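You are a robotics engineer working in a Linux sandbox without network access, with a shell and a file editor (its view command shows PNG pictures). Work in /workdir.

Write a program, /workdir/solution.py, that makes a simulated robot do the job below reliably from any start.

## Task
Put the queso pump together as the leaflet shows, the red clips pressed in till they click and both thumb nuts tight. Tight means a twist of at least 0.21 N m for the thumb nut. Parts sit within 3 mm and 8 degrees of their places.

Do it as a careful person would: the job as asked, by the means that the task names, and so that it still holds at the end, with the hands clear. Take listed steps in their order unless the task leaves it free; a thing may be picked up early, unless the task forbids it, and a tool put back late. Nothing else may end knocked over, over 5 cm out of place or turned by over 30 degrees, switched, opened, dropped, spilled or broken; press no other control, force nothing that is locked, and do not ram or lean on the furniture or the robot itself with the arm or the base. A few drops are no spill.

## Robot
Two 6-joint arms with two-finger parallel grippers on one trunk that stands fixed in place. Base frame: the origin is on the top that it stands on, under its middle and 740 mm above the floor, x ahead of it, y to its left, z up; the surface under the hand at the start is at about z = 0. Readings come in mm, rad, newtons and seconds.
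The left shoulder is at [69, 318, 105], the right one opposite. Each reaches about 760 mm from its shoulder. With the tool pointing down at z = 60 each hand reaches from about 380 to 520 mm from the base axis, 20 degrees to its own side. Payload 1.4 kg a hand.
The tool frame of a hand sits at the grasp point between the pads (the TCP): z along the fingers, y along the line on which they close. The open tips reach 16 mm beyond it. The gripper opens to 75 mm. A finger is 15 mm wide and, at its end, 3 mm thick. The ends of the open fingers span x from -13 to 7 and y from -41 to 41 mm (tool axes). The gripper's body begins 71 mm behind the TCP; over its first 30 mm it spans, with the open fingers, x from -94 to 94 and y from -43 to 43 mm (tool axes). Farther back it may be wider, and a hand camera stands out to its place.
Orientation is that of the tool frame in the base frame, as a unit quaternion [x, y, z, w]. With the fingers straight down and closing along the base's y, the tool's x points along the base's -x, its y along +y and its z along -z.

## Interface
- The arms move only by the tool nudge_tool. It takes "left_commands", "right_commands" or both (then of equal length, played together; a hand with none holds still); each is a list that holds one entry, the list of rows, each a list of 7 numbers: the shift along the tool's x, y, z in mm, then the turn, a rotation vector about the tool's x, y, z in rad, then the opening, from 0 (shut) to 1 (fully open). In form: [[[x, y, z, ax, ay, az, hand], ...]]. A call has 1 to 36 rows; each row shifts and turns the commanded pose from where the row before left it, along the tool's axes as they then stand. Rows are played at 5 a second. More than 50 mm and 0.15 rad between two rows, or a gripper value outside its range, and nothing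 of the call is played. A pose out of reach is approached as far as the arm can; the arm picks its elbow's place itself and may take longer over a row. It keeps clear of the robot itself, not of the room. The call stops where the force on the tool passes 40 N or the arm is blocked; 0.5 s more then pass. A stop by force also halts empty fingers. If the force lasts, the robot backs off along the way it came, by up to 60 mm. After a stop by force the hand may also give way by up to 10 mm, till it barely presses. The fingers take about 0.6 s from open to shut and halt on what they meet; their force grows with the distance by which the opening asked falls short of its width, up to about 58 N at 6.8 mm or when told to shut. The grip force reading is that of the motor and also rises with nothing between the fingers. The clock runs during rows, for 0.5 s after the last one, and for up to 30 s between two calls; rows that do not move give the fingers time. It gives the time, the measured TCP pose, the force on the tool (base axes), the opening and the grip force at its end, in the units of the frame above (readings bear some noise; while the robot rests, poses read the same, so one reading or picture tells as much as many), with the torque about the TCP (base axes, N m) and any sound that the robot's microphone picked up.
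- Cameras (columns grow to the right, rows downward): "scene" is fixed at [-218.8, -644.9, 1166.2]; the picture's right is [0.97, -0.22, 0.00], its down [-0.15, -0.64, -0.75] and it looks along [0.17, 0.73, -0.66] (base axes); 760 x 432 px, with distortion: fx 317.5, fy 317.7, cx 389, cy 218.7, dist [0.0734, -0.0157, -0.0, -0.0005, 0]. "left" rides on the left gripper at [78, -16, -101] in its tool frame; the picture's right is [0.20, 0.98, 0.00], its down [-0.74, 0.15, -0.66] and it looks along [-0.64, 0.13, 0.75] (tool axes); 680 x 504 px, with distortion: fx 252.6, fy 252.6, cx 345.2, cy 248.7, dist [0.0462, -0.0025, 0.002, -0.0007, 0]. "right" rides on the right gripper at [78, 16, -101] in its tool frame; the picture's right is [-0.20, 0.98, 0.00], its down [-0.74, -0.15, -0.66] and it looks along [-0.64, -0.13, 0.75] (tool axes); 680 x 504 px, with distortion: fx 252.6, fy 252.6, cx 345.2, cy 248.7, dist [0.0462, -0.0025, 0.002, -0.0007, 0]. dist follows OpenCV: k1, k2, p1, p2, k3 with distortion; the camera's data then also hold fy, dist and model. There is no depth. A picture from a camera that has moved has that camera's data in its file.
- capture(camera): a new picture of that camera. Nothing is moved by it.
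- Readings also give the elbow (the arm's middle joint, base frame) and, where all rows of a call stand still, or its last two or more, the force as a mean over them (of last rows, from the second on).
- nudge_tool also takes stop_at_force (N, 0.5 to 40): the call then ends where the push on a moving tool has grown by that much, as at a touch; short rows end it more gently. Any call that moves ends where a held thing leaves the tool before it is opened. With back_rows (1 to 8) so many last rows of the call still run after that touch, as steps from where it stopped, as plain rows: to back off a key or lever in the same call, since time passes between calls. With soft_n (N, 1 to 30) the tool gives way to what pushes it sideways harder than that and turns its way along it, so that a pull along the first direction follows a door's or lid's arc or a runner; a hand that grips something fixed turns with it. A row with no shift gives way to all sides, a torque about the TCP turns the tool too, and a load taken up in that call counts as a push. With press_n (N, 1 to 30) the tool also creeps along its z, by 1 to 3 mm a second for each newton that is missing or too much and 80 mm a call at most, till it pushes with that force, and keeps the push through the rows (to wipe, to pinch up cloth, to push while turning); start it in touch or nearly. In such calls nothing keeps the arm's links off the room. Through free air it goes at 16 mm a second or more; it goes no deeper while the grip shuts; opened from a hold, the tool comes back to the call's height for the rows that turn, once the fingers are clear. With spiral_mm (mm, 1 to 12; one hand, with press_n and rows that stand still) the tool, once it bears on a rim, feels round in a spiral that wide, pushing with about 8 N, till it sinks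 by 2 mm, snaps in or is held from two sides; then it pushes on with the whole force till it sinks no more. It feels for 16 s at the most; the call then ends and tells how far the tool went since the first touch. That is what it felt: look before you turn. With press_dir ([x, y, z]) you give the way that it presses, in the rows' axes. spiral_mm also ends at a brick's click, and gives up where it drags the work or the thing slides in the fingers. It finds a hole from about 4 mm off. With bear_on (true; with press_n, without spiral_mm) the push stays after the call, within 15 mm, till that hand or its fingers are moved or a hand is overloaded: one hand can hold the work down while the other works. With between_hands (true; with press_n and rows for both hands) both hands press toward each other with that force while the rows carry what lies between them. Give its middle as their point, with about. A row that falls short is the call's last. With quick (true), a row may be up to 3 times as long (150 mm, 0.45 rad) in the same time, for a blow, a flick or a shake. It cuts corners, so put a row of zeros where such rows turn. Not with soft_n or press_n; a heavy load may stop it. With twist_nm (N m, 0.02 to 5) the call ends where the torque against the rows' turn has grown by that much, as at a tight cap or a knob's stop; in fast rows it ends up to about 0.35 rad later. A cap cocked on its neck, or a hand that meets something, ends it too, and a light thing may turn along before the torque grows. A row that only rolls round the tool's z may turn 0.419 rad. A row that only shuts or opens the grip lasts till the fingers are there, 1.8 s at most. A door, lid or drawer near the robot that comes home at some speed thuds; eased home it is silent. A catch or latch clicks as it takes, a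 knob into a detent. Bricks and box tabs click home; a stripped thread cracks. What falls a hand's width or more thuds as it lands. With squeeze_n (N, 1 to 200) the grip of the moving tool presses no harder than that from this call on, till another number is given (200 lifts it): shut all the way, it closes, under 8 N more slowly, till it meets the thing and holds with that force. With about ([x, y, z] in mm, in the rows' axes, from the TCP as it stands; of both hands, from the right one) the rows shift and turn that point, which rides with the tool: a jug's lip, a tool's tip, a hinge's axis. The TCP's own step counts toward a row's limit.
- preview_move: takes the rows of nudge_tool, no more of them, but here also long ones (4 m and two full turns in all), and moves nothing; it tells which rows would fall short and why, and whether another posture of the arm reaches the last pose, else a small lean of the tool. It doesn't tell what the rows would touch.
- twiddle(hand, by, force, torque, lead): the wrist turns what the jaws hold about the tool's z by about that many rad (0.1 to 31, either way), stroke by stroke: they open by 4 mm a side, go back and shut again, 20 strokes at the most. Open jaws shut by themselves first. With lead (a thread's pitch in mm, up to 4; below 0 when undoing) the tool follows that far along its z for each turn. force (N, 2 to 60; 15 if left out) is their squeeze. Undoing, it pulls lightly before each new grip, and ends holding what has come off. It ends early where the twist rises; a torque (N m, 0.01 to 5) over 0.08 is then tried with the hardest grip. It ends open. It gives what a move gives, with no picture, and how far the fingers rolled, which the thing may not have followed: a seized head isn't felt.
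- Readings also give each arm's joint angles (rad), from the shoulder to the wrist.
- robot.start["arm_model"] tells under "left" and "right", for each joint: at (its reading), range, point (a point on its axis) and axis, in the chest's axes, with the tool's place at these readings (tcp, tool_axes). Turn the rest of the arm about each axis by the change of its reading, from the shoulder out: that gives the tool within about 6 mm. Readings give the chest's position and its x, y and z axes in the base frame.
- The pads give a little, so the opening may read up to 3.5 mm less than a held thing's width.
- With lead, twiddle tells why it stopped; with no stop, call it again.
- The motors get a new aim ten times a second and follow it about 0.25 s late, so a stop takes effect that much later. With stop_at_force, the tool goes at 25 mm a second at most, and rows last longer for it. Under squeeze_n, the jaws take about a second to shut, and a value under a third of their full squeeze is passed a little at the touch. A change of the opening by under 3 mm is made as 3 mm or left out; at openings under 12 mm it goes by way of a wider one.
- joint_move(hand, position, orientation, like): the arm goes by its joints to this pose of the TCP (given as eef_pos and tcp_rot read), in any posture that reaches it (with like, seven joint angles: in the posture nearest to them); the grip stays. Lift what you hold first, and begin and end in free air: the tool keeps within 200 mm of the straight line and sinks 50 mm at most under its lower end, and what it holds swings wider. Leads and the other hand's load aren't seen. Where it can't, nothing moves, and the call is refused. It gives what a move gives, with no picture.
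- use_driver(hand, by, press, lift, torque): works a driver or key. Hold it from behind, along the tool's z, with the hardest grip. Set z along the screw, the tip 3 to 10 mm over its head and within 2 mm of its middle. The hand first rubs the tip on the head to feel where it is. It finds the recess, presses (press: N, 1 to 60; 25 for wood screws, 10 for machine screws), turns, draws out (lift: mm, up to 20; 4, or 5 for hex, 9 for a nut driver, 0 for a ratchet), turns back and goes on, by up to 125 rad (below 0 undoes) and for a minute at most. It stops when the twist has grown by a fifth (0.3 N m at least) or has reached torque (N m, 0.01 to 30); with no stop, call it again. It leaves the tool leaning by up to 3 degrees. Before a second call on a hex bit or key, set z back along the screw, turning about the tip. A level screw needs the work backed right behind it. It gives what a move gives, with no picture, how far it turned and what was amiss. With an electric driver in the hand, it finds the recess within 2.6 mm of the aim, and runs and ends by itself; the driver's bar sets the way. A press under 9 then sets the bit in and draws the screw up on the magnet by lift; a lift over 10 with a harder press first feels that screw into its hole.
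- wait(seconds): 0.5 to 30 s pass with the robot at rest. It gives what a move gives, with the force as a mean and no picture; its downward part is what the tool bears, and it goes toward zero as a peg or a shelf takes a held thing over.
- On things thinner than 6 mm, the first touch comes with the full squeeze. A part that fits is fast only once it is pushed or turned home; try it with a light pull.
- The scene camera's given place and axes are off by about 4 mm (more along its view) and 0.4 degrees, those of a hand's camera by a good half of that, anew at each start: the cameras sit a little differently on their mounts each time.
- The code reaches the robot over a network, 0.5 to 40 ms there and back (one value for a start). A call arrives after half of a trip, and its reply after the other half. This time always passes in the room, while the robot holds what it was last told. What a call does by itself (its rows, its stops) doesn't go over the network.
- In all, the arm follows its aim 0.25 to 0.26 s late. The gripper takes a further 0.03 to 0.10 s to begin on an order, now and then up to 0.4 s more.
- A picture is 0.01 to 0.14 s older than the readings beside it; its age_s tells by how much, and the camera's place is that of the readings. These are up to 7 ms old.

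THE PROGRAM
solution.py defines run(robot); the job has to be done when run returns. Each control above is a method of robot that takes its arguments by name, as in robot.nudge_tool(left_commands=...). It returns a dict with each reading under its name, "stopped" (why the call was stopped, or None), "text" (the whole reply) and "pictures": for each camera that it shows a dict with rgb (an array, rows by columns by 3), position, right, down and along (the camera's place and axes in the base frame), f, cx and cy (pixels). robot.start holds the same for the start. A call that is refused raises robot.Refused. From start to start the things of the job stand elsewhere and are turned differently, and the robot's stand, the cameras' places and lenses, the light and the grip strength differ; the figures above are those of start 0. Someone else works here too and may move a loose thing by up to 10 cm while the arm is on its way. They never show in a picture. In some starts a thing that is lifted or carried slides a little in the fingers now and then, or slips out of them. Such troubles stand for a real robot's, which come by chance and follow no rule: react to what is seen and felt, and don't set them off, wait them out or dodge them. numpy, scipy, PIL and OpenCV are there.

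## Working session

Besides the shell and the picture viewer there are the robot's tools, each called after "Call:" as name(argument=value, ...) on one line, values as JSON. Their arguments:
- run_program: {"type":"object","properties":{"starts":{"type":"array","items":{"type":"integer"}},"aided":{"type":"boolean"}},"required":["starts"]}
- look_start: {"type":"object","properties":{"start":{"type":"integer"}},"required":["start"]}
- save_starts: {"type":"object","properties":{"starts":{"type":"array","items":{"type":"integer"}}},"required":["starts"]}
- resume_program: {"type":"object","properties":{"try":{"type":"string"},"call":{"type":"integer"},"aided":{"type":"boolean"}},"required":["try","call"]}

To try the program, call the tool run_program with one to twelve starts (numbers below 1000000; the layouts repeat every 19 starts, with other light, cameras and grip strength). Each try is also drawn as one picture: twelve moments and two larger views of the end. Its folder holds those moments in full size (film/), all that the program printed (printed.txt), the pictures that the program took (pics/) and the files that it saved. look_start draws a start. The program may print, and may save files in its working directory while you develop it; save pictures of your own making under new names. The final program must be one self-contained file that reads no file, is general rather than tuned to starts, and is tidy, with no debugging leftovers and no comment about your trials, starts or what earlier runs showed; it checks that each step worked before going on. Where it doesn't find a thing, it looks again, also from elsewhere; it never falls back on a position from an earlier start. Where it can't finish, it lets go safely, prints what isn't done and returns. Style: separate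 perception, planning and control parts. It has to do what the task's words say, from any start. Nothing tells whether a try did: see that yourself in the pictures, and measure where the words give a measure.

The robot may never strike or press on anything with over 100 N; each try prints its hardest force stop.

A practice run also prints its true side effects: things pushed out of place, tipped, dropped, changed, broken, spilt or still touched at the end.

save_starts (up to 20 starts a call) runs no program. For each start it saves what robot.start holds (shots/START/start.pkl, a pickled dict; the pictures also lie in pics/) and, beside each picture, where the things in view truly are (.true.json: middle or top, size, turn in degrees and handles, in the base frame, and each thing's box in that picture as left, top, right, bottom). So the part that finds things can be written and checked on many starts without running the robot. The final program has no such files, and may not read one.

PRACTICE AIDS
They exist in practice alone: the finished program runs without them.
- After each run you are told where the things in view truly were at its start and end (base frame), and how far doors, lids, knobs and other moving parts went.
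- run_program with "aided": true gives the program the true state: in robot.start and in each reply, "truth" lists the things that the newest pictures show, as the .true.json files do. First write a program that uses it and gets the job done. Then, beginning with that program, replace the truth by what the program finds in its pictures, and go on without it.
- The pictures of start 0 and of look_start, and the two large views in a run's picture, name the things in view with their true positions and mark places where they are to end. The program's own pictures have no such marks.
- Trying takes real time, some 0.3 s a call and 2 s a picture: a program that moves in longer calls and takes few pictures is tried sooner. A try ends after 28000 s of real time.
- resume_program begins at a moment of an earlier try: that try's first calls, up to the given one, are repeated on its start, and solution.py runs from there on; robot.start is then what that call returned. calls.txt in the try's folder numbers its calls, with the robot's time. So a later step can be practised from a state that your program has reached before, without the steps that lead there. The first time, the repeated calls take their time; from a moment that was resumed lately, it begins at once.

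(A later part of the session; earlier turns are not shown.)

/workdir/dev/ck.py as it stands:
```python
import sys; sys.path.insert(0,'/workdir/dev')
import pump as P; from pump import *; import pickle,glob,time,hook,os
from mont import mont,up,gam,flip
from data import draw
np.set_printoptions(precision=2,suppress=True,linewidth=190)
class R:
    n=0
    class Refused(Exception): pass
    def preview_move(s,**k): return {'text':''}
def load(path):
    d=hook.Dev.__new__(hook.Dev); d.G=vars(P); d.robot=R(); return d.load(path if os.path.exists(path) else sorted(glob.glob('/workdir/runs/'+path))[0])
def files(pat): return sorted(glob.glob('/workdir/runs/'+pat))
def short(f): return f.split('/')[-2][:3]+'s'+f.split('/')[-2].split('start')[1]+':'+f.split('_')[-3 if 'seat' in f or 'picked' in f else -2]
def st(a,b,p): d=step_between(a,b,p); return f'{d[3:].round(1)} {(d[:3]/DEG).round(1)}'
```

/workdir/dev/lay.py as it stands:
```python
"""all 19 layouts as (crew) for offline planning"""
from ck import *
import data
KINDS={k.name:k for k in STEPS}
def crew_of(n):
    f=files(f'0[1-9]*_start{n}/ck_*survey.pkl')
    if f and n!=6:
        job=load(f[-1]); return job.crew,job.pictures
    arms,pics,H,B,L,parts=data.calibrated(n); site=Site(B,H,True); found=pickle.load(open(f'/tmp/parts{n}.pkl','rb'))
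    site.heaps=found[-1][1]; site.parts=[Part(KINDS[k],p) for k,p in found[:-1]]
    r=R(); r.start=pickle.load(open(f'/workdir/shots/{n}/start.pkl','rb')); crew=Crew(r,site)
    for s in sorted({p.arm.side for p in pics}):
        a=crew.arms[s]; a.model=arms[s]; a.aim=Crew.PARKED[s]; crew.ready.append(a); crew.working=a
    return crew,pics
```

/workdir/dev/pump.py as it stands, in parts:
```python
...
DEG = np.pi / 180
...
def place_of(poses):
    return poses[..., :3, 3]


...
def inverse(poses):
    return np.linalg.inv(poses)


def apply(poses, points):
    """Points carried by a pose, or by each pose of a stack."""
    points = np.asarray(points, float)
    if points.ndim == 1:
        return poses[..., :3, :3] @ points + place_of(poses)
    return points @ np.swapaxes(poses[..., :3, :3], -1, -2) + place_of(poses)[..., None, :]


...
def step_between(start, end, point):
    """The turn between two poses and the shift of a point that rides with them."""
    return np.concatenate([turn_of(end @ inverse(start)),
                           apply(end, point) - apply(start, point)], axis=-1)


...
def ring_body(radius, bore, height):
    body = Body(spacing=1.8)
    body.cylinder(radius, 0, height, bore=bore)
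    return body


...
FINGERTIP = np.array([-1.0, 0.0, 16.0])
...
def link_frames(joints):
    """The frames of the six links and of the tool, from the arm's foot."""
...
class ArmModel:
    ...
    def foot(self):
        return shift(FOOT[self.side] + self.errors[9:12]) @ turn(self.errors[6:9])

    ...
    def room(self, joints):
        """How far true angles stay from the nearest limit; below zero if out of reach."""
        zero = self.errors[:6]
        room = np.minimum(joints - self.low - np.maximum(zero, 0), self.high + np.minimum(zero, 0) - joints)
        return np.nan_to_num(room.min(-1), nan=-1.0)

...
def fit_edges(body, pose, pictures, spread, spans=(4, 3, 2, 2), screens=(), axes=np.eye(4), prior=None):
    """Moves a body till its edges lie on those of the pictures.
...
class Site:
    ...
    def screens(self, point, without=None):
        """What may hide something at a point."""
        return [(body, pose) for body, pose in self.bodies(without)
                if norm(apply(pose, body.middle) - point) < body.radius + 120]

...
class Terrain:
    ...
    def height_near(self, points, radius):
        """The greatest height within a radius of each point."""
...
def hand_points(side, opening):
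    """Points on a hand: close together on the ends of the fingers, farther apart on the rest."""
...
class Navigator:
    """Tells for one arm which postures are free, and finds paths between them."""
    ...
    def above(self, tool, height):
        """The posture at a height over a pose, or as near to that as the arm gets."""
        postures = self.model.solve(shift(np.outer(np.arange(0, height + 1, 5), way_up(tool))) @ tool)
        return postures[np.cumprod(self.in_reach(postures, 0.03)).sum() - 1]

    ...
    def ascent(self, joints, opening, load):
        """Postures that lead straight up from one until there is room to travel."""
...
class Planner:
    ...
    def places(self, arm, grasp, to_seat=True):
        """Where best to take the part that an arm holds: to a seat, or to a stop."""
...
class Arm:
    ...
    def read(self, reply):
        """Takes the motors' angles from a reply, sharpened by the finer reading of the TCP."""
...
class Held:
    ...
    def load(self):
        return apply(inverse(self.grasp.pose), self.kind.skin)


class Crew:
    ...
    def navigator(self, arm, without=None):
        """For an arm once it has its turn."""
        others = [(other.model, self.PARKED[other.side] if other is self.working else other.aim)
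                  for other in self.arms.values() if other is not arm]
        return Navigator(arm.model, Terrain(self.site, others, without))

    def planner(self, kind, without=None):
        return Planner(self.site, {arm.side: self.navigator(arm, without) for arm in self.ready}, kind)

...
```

```bash
cd /workdir; grep -h -e "joints" -e "places" runs/015_start{11,18}/log.txt | cut -c1-150 | head -70
```

```text
[45 95s] places 28 left cost 2.4 seat 0 w 35/42 at [325. 347.  69.] lean 2
[48 102s]    joints [ 1.3  0.2  6.9 -6.8  7.6  0.5] lag [  3.2   8.3   1.1  -2.6 -16.8   7.1] off [-14. -12. -54.  55.  30. -30.]
[51 107s]    joints [ 2.  -1.4  5.9 -8.6  6.2 -0.5] lag [  2.8   9.9   2.1  -0.8 -15.2   8. ] off [-14. -12. -54.  55.  30. -30.]
[54 111s]    joints [ 1.4 -2.4  5.6 -8.3  4.1  5.9] lag [  3.1  10.9   2.4  -1.1 -13.1   2.5] off [-14. -12. -54.  55.  30. -30.]
[72 141s] places 6 left cost 0.2 seat 0 w 48/62 at [324. 346.  92.] lean 10
[75 148s]    joints [ 5.3  4.7  3.3 -2.6  0.9  2.3] lag [  0.8 -13.2   4.7  -6.8 -10.    5.5] off [-14.  12. -58.  56.  30. -30.]
[78 152s]    joints [ 2.5  5.7 -1.7 -1.6  6.4 -4.2] lag [  2.5 -14.2   9.7  -7.9 -15.6  11.7] off [-14.  12. -58.  56.  30. -30.]
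[81 156s]    joints [-1.8  3.2  3.9 -5.1  7.6 -4.5] lag [  5.8 -11.7   4.1  -4.4 -16.8  12. ] off [-14.  12. -58.  56.  30. -30.]
[84 160s]    joints [ 7.   7.9  2.2 -5.8 -1.4  2.1] lag [ -0.2 -16.4   5.8  -3.7  -7.9   5.7] off [-14.  12. -58.  56.  30. -30.]
[87 164s]    joints [-2.6  8.7 -4.2  0.1 10.1 -6.4] lag [  6.6 -17.2  12.3  -9.5 -19.5  13.9] off [-14.  12. -58.  56.  30. -30.]
[107 193s] places 6 left cost 0.2 seat 0 w 48/62 at [324. 345.  92.] lean 10
[110 197s]    joints [ 1.8  6.6  3.1 -4.1  8.3 -1.3] lag [  2.9 -15.1   5.   -5.3 -17.6   8.8] off [-14.  12. -58.  56.  30. -30.]
[113 201s]    joints [-0.1  5.4  5.6 -6.7  9.1 -3.7] lag [  4.1 -13.9   2.4  -2.8 -18.5  11.2] off [-14.  12. -58.  56.  30. -30.]
[131 227s] places 6 left cost 0.2 seat 0 w 48/62 at [323. 345.  92.] lean 10
[134 232s]    joints [10.   5.9  3.9 -3.9  0.1 -1.2] lag [ -2.  -14.4   4.1  -5.5  -9.2   8.7] off [-14.  12. -57.  55.  30. -30.]
[137 236s]    joints [ 1.   3.3  5.9 -9.1  6.6  0.1] lag [  3.4 -11.8   2.1  -0.3 -15.8   7.4] off [-14.  12. -57.  55.  30. -30.]
[140 240s]    joints [  6.3   7.    7.2 -10.6   3.6   0.2] lag [  0.2 -15.5   0.8   1.1 -12.8   7.3] off [-14.  12. -57.  55.  30. -30.]
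[162 273s] places 42 left cost 0.2 seat 2 w 19/33 at [337. 359.  91.] lean 9
[165 281s]    joints [-1.5  0.1  3.1 -9.9  8.7  0.5] lag [  5.5   8.4   4.9   0.5 -18.    7.1] off [-14. -12. -55.  55.  30. -30.]
[168 285s]    joints [ 2.2  2.   3.3 -8.1  6.1  1.2] lag [  2.7   6.5   4.8  -1.3 -15.3   6.5] off [-14. -12. -55.  55.  30. -30.]
[171 289s]    joints [ 1.9  1.   3.  -8.2  6.4 -0.3] lag [  2.9   7.5   5.   -1.2 -15.6   7.8] off [-14. -12. -55.  55.  30. -30.]
[190 317s] places 29 left cost 0.2 seat 0 w 19/33 at [308. 331.  91.] lean 9
[193 324s]    joints [-1.1  2.9 -0.5 -5.6  9.7 -1.9] lag [  5.1   5.6   8.5  -3.8 -19.    9.4] off [-14. -12. -55.  56.  30. -30.]
[196 328s]    joints [ 1.9  4.7 -3.9 -5.8  5.1  0. ] lag [  2.9   3.8  12.   -3.6 -14.3   7.5] off [-14. -12. -55.  56.  30. -30.]
[199 332s]    joints [ 2.1  4.4  0.1 -4.7  6.7 -3.6] lag [  2.8   4.1   7.9  -4.8 -15.9  11.1] off [-14. -12. -55.  56.  30. -30.]
[202 337s]    joints [ 0.5  5.8 -2.3 -5.2  6.1  2.7] lag [  3.7   2.7  10.3  -4.2 -15.3   5.2] off [-14. -12. -55.  56.  30. -30.]
[225 376s] places 11 left cost 1.4 seat 3 w 19/26 at [307. 365.  89.] lean 1
[228 383s]    joints [ 3.9  4.2 -1.7 -5.5  2.2  7.2] lag [ 1.6  4.3  9.7 -3.8  6.8  1.4] off [-14. -12. -53.  55. -30. -30.]
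[231 388s]    joints [ 8.6  9.8 -6.7 -2.3 -2.6  7.1] lag [-1.1 -1.3 14.7 -7.1 11.6  1.6] off [-14. -12. -53.  55. -30. -30.]
[253 419s] places 11 left cost 2.4 seat 1 w 19/26 at [342. 330.  94.] lean 0
[256 429s]    joints [ 8.8  4.6 -1.  -4.5 -3.7  6.1] lag [-1.2  3.9  9.  -4.9 12.7  2.4] off [-14. -12. -55.  56. -30. -30.]
[259 434s]    joints [ 9.5  1.4 -0.7 -5.5 -0.9  7.7] lag [-1.7  7.1  8.7 -3.9  9.8  1.1] off [-14. -12. -55.  56. -30. -30.]
[270 461s] places 8 left cost 1.4 seat 1 w 19/26 at [338. 333.  92.] lean 1
[273 472s]    joints [ 3.8  2.8  2.2 -5.9  7.1  2.6] lag [ -7.8   5.7   5.9  -3.5 -16.3 -10.1] off [ 14. -12. -55.  55.  30.  30.]
[276 476s]    joints [ 3.5  2.5 -2.1 -3.4  9.5  3.5] lag [ -7.5   6.   10.1  -6.  -18.8 -11. ] off [ 14. -12. -55.  55.  30.  30.]
[304 526s] places 6 left cost 0.2 seat 0 w 23/37 at [321. 348. 113.] lean 10
[308 538s]    joints [ 4.   4.9 -2.2 -4.   7.4  4.6] lag [  1.6 -13.3  10.3  -5.4 -16.4   3.6] off [-14.  12. -57.  55.  30. -30.]
[311 542s]    joints [ 3.   3.5  1.4 -4.4  9.9  0.6] lag [  2.2 -12.    6.6  -5.  -18.9   7. ] off [-14.  12. -57.  55.  30. -30.]
[314 546s]    joints [ 9.3  3.  -0.9 -6.5  5.9  3.3] lag [ -1.5 -11.5   8.9  -2.9 -14.9   4.7] off [-14.  12. -57.  55.  30. -30.]
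[317 550s]    joints [ 7.1  4.1  1.7 -6.6  4.3  6.8] lag [ -0.3 -12.6   6.3  -2.8 -13.3   1.8] off [-14.  12. -57.  55.  30. -30.]
[320 554s]    joints [13.1  7.2  1.  -3.4  1.5  7.7] lag [ -3.8 -15.6   7.1  -6.  -10.5   1. ] off [-14.  12. -57.  55.  30. -30.]
[340 582s] places 3 left cost 0.2 seat 0 w 14/28 at [212. 388.  86.] lean 1
[344 590s]    joints [ 7.1  7.1 -0.6 -8.1  3.1  3.5] lag [-0.2  1.5  8.6 -1.3  6.   4.6] off [-14. -12. -52.  57. -30. -30.]
[347 595s]    joints [ 4.3  2.9  2.1 -7.2  4.8  4. ] lag [ 1.4  5.6  5.9 -2.2  4.8  4.1] off [-14. -12. -52.  57. -30. -30.]
[350 599s]    joints [ 0.8  5.1  1.2 -9.4 -0.5  0.5] lag [ 3.5  3.4  6.8 -0.   9.4  7.1] off [-14. -12. -52.  57. -30. -30.]
[353 603s]    joints [  2.    0.8   5.8 -10.7   4.3  -0.3] lag [2.8 7.7 2.2 1.3 5.  7.8] off [-14. -12. -52.  57. -30. -30.]
[356 607s]    joints [ 8.4 10.5 -3.6 -4.9 -0.   5.2] lag [-1.  -1.9 11.6 -4.6  9.   3.1] off [-14. -12. -52.  57. -30. -30.]
[378 638s] places 12 left cost 0.2 seat 0 w 12/26 at [246. 386. 108.] lean 1
[382 649s]    joints [ 8.3  4.   1.8 -8.4 -0.3  2.3] lag [ -0.9 -12.5   6.2  -1.    9.3   5.6] off [-14.  12. -56.  55. -30. -30.]
[385 653s]    joints [ 1.2  8.5 -2.7 -5.3  4.4  0.5] lag [  3.3 -17.   10.7  -4.1   5.3   7. ] off [-14.  12. -56.  55. -30. -30.]
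[388 657s]    joints [ 0.1  6.  -0.4 -7.5  0.1 -0.6] lag [  3.9 -14.5   8.4  -1.9   8.9   8.1] off [-14.  12. -56.  55. -30. -30.]
[391 662s]    joints [12.5  8.3 -0.8 -8.7 -6.2  4.7] lag [ -3.4 -16.7   8.8  -0.7  15.2   3.5] off [-14.  12. -56.  55. -30. -30.]
[394 666s]    joints [12.8 10.2 -3.7 -4.  -4.5  5.4] lag [ -3.6 -18.7  11.7  -5.5  13.5   3. ] off [-14.  12. -56.  55. -30. -30.]
[423 712s] places 75 left cost 10.3 seat None w 32/44 at [270. 569.  30.] lean 0
[441 747s] places 75 left cost 5.0 seat None w 32/46 at [190. 536.  45.] lean 52
[456 776s] places 6 left cost 0.3 seat 1 w 12/26 at [247. 305. 109.] lean 1
[460 783s]    joints [17.1  5.1  0.3 -6.5  0.4  8.9] lag [ -7.7 -13.6   7.7  -2.9   8.6   0. ] off [-14.  12. -57.  55. -30. -30.]
[463 787s]    joints [17.9  2.   1.2 -6.3 -0.6  8.8] lag [ -8.5 -10.4   6.8  -3.1   9.6   0.1] off [-14.  12. -57.  55. -30. -30.]
[488 821s] places 3 left cost 0.2 seat 0 w 47/61 at [321. 348. 134.] lean 10
[491 828s]    joints [12.7 10.1 -3.1 -3.4  3.2  5.8] lag [ -3.6 -18.6  11.1  -6.  -12.2   2.6] off [-14.  12. -62.  56.  30. -30.]
[494 832s]    joints [ 6.6  8.9  4.9 -6.   7.5  4.4] lag [  0.1 -17.4   3.1  -3.5 -16.5   3.8] off [-14.  12. -62.  56.  30. -30.]
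[497 836s]    joints [12.2 11.   6.2 -7.4  2.   5.8] lag [ -3.3 -19.5   1.8  -2.1 -11.    2.6] off [-14.  12. -62.  56.  30. -30.]
[517 865s] places 75 left cost 0.2 seat 1 w 30/44 at [322. 276. 134.] lean 10
[520 871s]    joints [ 7.6  1.9  3.5 -7.2  0.8  7. ] lag [-11.6 -10.4   4.5  -2.2   8.1 -14.5] off [ 14.  12. -61.  56. -30.  30.]
[523 875s]    joints [ 7.7  2.9  6.5 -7.3  0.2  8.3] lag [-11.7 -11.4   1.5  -2.1   8.8 -15.8] off [ 14.  12. -61.  56. -30.  30.]
[526 878s]    joints [ 6.8  5.8  6.2 -8.3 -1.3  7.1] lag [-10.8 -14.3   1.8  -1.1  10.3 -14.6] off [ 14.  12. -61.  56. -30.  30.]
[648 1171s] places 15 left cost 0.4 seat 0 w 30/44 at [325. 419. 137.] lean 11
[651 1182s]    joints [ 1.4  4.4 -1.9  0.9  1.4 -0.4] lag [  3.2 -12.9   9.9 -10.4 -10.4   7.9] off [-14.  12. -58.  56.  30. -30.]
[654 1186s]    joints [ 0.7  1.7  1.  -1.   0.9 -0.1] lag [  3.6 -10.2   7.   -8.5  -9.9   7.6] off [-14.  12. -58.  56.  30. -30.]
[49 106s] places 31 left cost 2.4 seat 0 w 35/42 at [326. 351.  70.] lean 1
```

```bash
cd /workdir; cat > dev/t_route.py <<'E'
from lay import *
def why(nav,q,opening,gap,load=None):
    m=nav.model; T=nav.terrain; fr=[m.foot@f for f in link_frames(q)]; ends,rest=hand_points(m.side,round(opening))
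    wrist=np.stack([apply(fr[2],(150,0,40)),place_of(fr[3]),place_of(fr[4]),apply(fr[4],(0,0,55))])
    u=apply(inverse(fr[1])@fr[6],rest[::3]); u[:,2]-=np.clip(u[:,2],0,264); pr=apply(fr[6],rest); pe=apply(fr[6],ends); v=T.height_near(pr,gap+6)+gap+2-pr[:,2]
    return f'q{(q/DEG).round()} tip{apply(fr[6],FINGERTIP).round()} wrist {(T.height_near(wrist,42)+40-wrist[:,2]).round()} rest {v.max():.0f}@{pr[v.argmax()].round()} ends {(T.height_near(pe,gap)+gap-pe[:,2]).max():.0f} upper {42+gap/2-norm(u,axis=1).min():.0f} room {m.room(q):.2f}'
route=Navigator.route
def spy(self,start,goal,opening,load=None):
    try: return route(self,start,goal,opening,load)
    except Setback:
        for nm,q in (('start',start),('goal',goal)):
            a=self.ascent(q,opening,load); print(' ',nm,len(a))
            if len(a)>1:
                for i in sorted({0,len(a)//4,len(a)//2,len(a)-1}): print('    ',why(self,a[i],opening,14))
        raise
P.Navigator.route=spy
sys.argv=sys.argv[:1]+['2','10','12']; exec(open('dev/t_plan.py').read())
job=load('015_start12/ck_0270_picked_roller.pkl'); crew=job.crew; h=crew.held
for r in crew.planner(h.kind).places(h.arm,h.grasp)[:3]:
    try: crew.navigator(h.arm).route(h.arm.aim,crew.navigator(h.arm).above(r.tool,20),18,h.load); print('ok')
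    except Setback: print('fail',place_of(r.tool))
E
OMP_NUM_THREADS=1 python3 dev/t_route.py 2>&1 | cut -c1-190
```

```text
Traceback (most recent call last):
  File "/workdir/dev/t_route.py", line 17, in <module>
    sys.argv=sys.argv[:1]+['2','10','12']; exec(open('dev/t_plan.py').read())
                                           ~~~~^^^^^^^^^^^^^^^^^^^^^^^^^^^^^^
  File "<string>", line 18, in <module>
  File "<string>", line 7, in route
  File "/workdir/dev/t_route.py", line 9, in spy
    try: return route(self,start,goal,opening,load)
                ~~~~~^^^^^^^^^^^^^^^^^^^^^^^^^^^^^^
TypeError: route() takes from 3 to 4 positional arguments but 5 were given
```

```bash
cd /workdir; sed -i 's/^route=Navigator.route/route0=Navigator.route/; s/return route(self/return route0(self/' dev/t_route.py; OMP_NUM_THREADS=1 python3 dev/t_route.py 2>&1 | cut -c1-170
```

```text
  start 1
  goal 30
     q[-74. -14.  41.  50.  37. -69.] tip[203.  90.  62.] wrist [-231. -262. -178. -190.] rest 835@[58. 53. 81.] ends -33 upper -113 room 0.66
     q[-73. -16.  26.  66.  37. -69.] tip[203.  90. 132.] wrist [-274. -332. -248. -261.] rest 765@[ 58.  53. 151.] ends -103 upper -132 room 0.38
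     q[-73. -12.   4.  84.  37. -68.] tip[203.  90. 212.] wrist [-324. -411. -328. -341.] rest 685@[ 58.  53. 231.] ends -183 upper -144 room 0.07
     q[-73. -18. -19.  86.  37. -68.] tip[201.  86. 355.] wrist [-360. -453. -452. -488.] rest 552@[ 37.  68. 364.] ends -314 upper -163 room 0.03
  start 1
  goal 30
     q[-79. -14.  46.  45.  48. -74.] tip[210.  90.  55.] wrist [-217. -238. -165. -177.] rest 867@[47. 53. 49.] ends -25 upper -106 room 0.68
     q[-79. -17.  32.  62.  48. -73.] tip[210.  90. 125.] wrist [-258. -308. -235. -248.] rest 797@[ 47.  53. 119.] ends -95 upper -125 room 0.46
     q[-78. -15.  12.  79.  47. -72.] tip[210.  90. 205.] wrist [-308. -387. -315. -328.] rest 717@[ 47.  53. 199.] ends -175 upper -143 room 0.16
     q[-78. -18. -15.  86.  47. -72.] tip[209.  87. 347.] wrist [-352. -440. -436. -469.] rest 578@[ 46.  59. 338.] ends -310 upper -165 room 0.04
2 |bus 7:3/40>:0/0 |rot 1:10/10 |rol 1:11/10 1:10/10 1:10/10 1:10/10 |ret 6:14/40 |tub 4:0/0>:0/0 |cli 11:0/0>:40/50NOPATH>:0/0 10:0/0>:40/50nopath>:0/0 |cov 1:10/10 |nut
  start 1
  goal 30
     q[-77.  -0.  28.  63.  -1. 100.] tip[158.  47.  52.] wrist [-294. -268. -194. -194.] rest 777@[ 73.  21. 139.] ends -25 upper -146 room 0.25
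     q[-77.  -2.  13.  79.  -1. 100.] tip[158.  47. 122.] wrist [-337. -338. -264. -264.] rest 707@[ 73.  21. 209.] ends -95 upper -149 room 0.15
     q[-77.  -9.   2.  85.  -1. 100.] tip[158.  44. 202.] wrist [-326. -412. -339. -350.] rest 628@[ 69.  35. 288.] ends -172 upper -155 room 0.04
     q[-77. -17. -17.  85.  -1. 100.] tip[157.  38. 345.] wrist [-357. -447. -443. -478.] rest 489@[ 52.  58. 427.] ends -307 upper -169 room 0.04
10 |bus 2:0/0 |rot 1:10/10 |rol 1:11/10 1:10/10 1:0/0 2:0/0NOPATH |ret 1:10/10 |tub 1:0/0 |cli NOPICK[140. 292.   8.]t77 11:0/0>:40/50>:0/0 |cov 1:10/10 |nut 1:10/10 1:10
  start 1
  goal 30
     q[-75.  22.   3.  66.  -1. -83.] tip[110. -64.  46.] wrist [-253. -251. -177. -177.] rest 767@[ 15. -72. 149.] ends -32 upper -187 room 0.38
     q[-75.  21. -12.  81.  -1. -83.] tip[110. -64. 116.] wrist [-296. -321. -247. -247.] rest 697@[ 15. -72. 219.] ends -102 upper -173 room 0.11
     q[-75.  14. -21.  86.  -1. -83.] tip[109. -66. 197.] wrist [-347. -397. -325. -335.] rest 621@[  9. -56. 295.] ends -178 upper -168 room 0.02
     q[-75.   6. -38.  86.  -1. -83.] tip[108. -72. 340.] wrist [-441. -478. -419. -470.] rest 504@[ -2. -24. 412.] ends -310 upper -168 room 0.02
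  start 1
  goal 30
     q[ 82.  12.  14.  55. -28.  94.] tip[153.  56.  56.] wrist [-290. -267. -194. -202.] rest 815@[ 20.  68. 101.] ends -27 upper -191 room 0.35
     q[ 82.   8.   3.  70. -28.  94.] tip[150.  42. 124.] wrist [-333.  565. -262. -271.] rest 746@[ 17.  54. 170.] ends -96 upper -182 room 0.31
     q[ 82.   7. -14.  86. -28.  94.] tip[147.  29. 203.] wrist [-381.  488.  560. -350.] rest 668@[ 14.  40. 248.] ends -181 upper -168 room 0.03
     q[ 82.  -1. -32.  86. -28.  94.] tip[146.  35. 346.] wrist [-384. -507. -448.  419.] rest 533@[ 11.  25. 383.] ends -315 upper -168 room 0.03
12 |bus 3L11/20 |rot 1L20/20 |rol 1L10/10 2R10/10 2R10/10 8R40/50>R20/20 |ret 1R10/10 |tub 2L0/0 |cli 11L0/0NOPATH>L40/50>R10/10 11R10/10>L40/50>R10/10 |cov 1R10/10 |nut 
Traceback (most recent call last):
  File "/workdir/dev/t_route.py", line 18, in <module>
    job=load('015_start12/ck_0270_picked_roller.pkl'); crew=job.crew; h=crew.held
TypeError: 'numpy.ndarray' object is not callable
```

```bash
cd /workdir; cat dev/t_seat.py | head -20; cat > dev/t_rad.py <<'E'
from ck import *
from dataclasses import replace
for nm,opts in (('bush',[(17.5,8.3,9),(17.8,8.3,9),(18,8.3,9),(17.8,8.0,9),(17.8,8.6,9),(17.5,8.6,9),(17.5,8.0,9)]),('roller',[(9.7,3.25,20),(9.5,3.25,20),(9.5,3.45,20),(9.7,3.45,20),(9.3,3.25,20)])):
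    data=[load(f) for f in files(f'015*/ck_*seat_{nm}.pkl')[:14]]
    for o in opts:
        b=ring_body(*o); out=[]
        for kind,seat,pics,site in data:
            f=fit_edges(b,seat,pics,(0.03,0.03,0.06,0.7,0.7,1.5),(4,3,2,2),site.screens(place_of(seat))); out.append([f.support,*step_between(seat,f.pose,b.middle)[3:]])
        out=np.array(out); print(nm,o,'mean',out.mean(0),'sd',out.std(0))
E
OMP_NUM_THREADS=1 python3 dev/t_rad.py
```

```text
from ck import *
for kind in sys.argv[1:]:
    D=[]
    for f in files(f'01[5-9]*/ck_*_seat_{kind}.pkl'):
        k,seat,pics,site=load(f); fit=fit_at_seat(k,seat,pics,site); d=step_between(seat,fit.pose,k.body.middle); D.append(np.r_[d[3:],d[:3]/DEG,fit.support])
        if abs(d[5])>2.5 or fit.support<.55 or norm(d[3:5])>1.5: print('  ',short(f),D[-1])
    print(kind,len(D),'mean',np.mean(D,0),'sd',np.std(D,0))
bush (17.5, 8.3, 9) mean [ 0.9  -0.73  0.01  1.99] sd [0.03 0.5  0.59 0.66]
bush (17.8, 8.3, 9) mean [ 0.94  0.07 -0.05 -0.64] sd [0.02 0.46 0.47 0.52]
bush (18, 8.3, 9) mean [ 0.94  0.52 -0.07 -2.27] sd [0.02 0.61 0.88 0.42]
bush (17.8, 8.0, 9) mean [ 0.92  0.04 -0.09 -0.58] sd [0.02 0.44 0.47 0.61]
bush (17.8, 8.6, 9) mean [ 0.9   0.12 -0.04 -0.81] sd [0.03 0.46 0.54 0.57]
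bush (17.5, 8.6, 9) mean [ 0.86 -0.7   0.01  1.85] sd [0.04 0.51 0.57 0.73]
bush (17.5, 8.0, 9) mean [ 0.9  -0.69 -0.03  2.04] sd [0.03 0.53 0.55 0.71]
roller (9.7, 3.25, 20) mean [ 0.83  0.06  0.01 -1.26] sd [0.1  0.47 0.82 0.65]
roller (9.5, 3.25, 20) mean [ 0.8  -0.34 -0.32  0.67] sd [0.13 0.45 0.66 0.71]
roller (9.5, 3.45, 20) mean [ 0.8  -0.33 -0.31  0.73] sd [0.14 0.45 0.65 0.64]
roller (9.7, 3.45, 20) mean [ 0.81  0.07  0.03 -1.22] sd [0.14 0.45 0.81 0.71]
roller (9.3, 3.25, 20) mean [ 0.79 -0.91 -0.75  2.73] sd [0.08 0.64 0.82 0.92]
```

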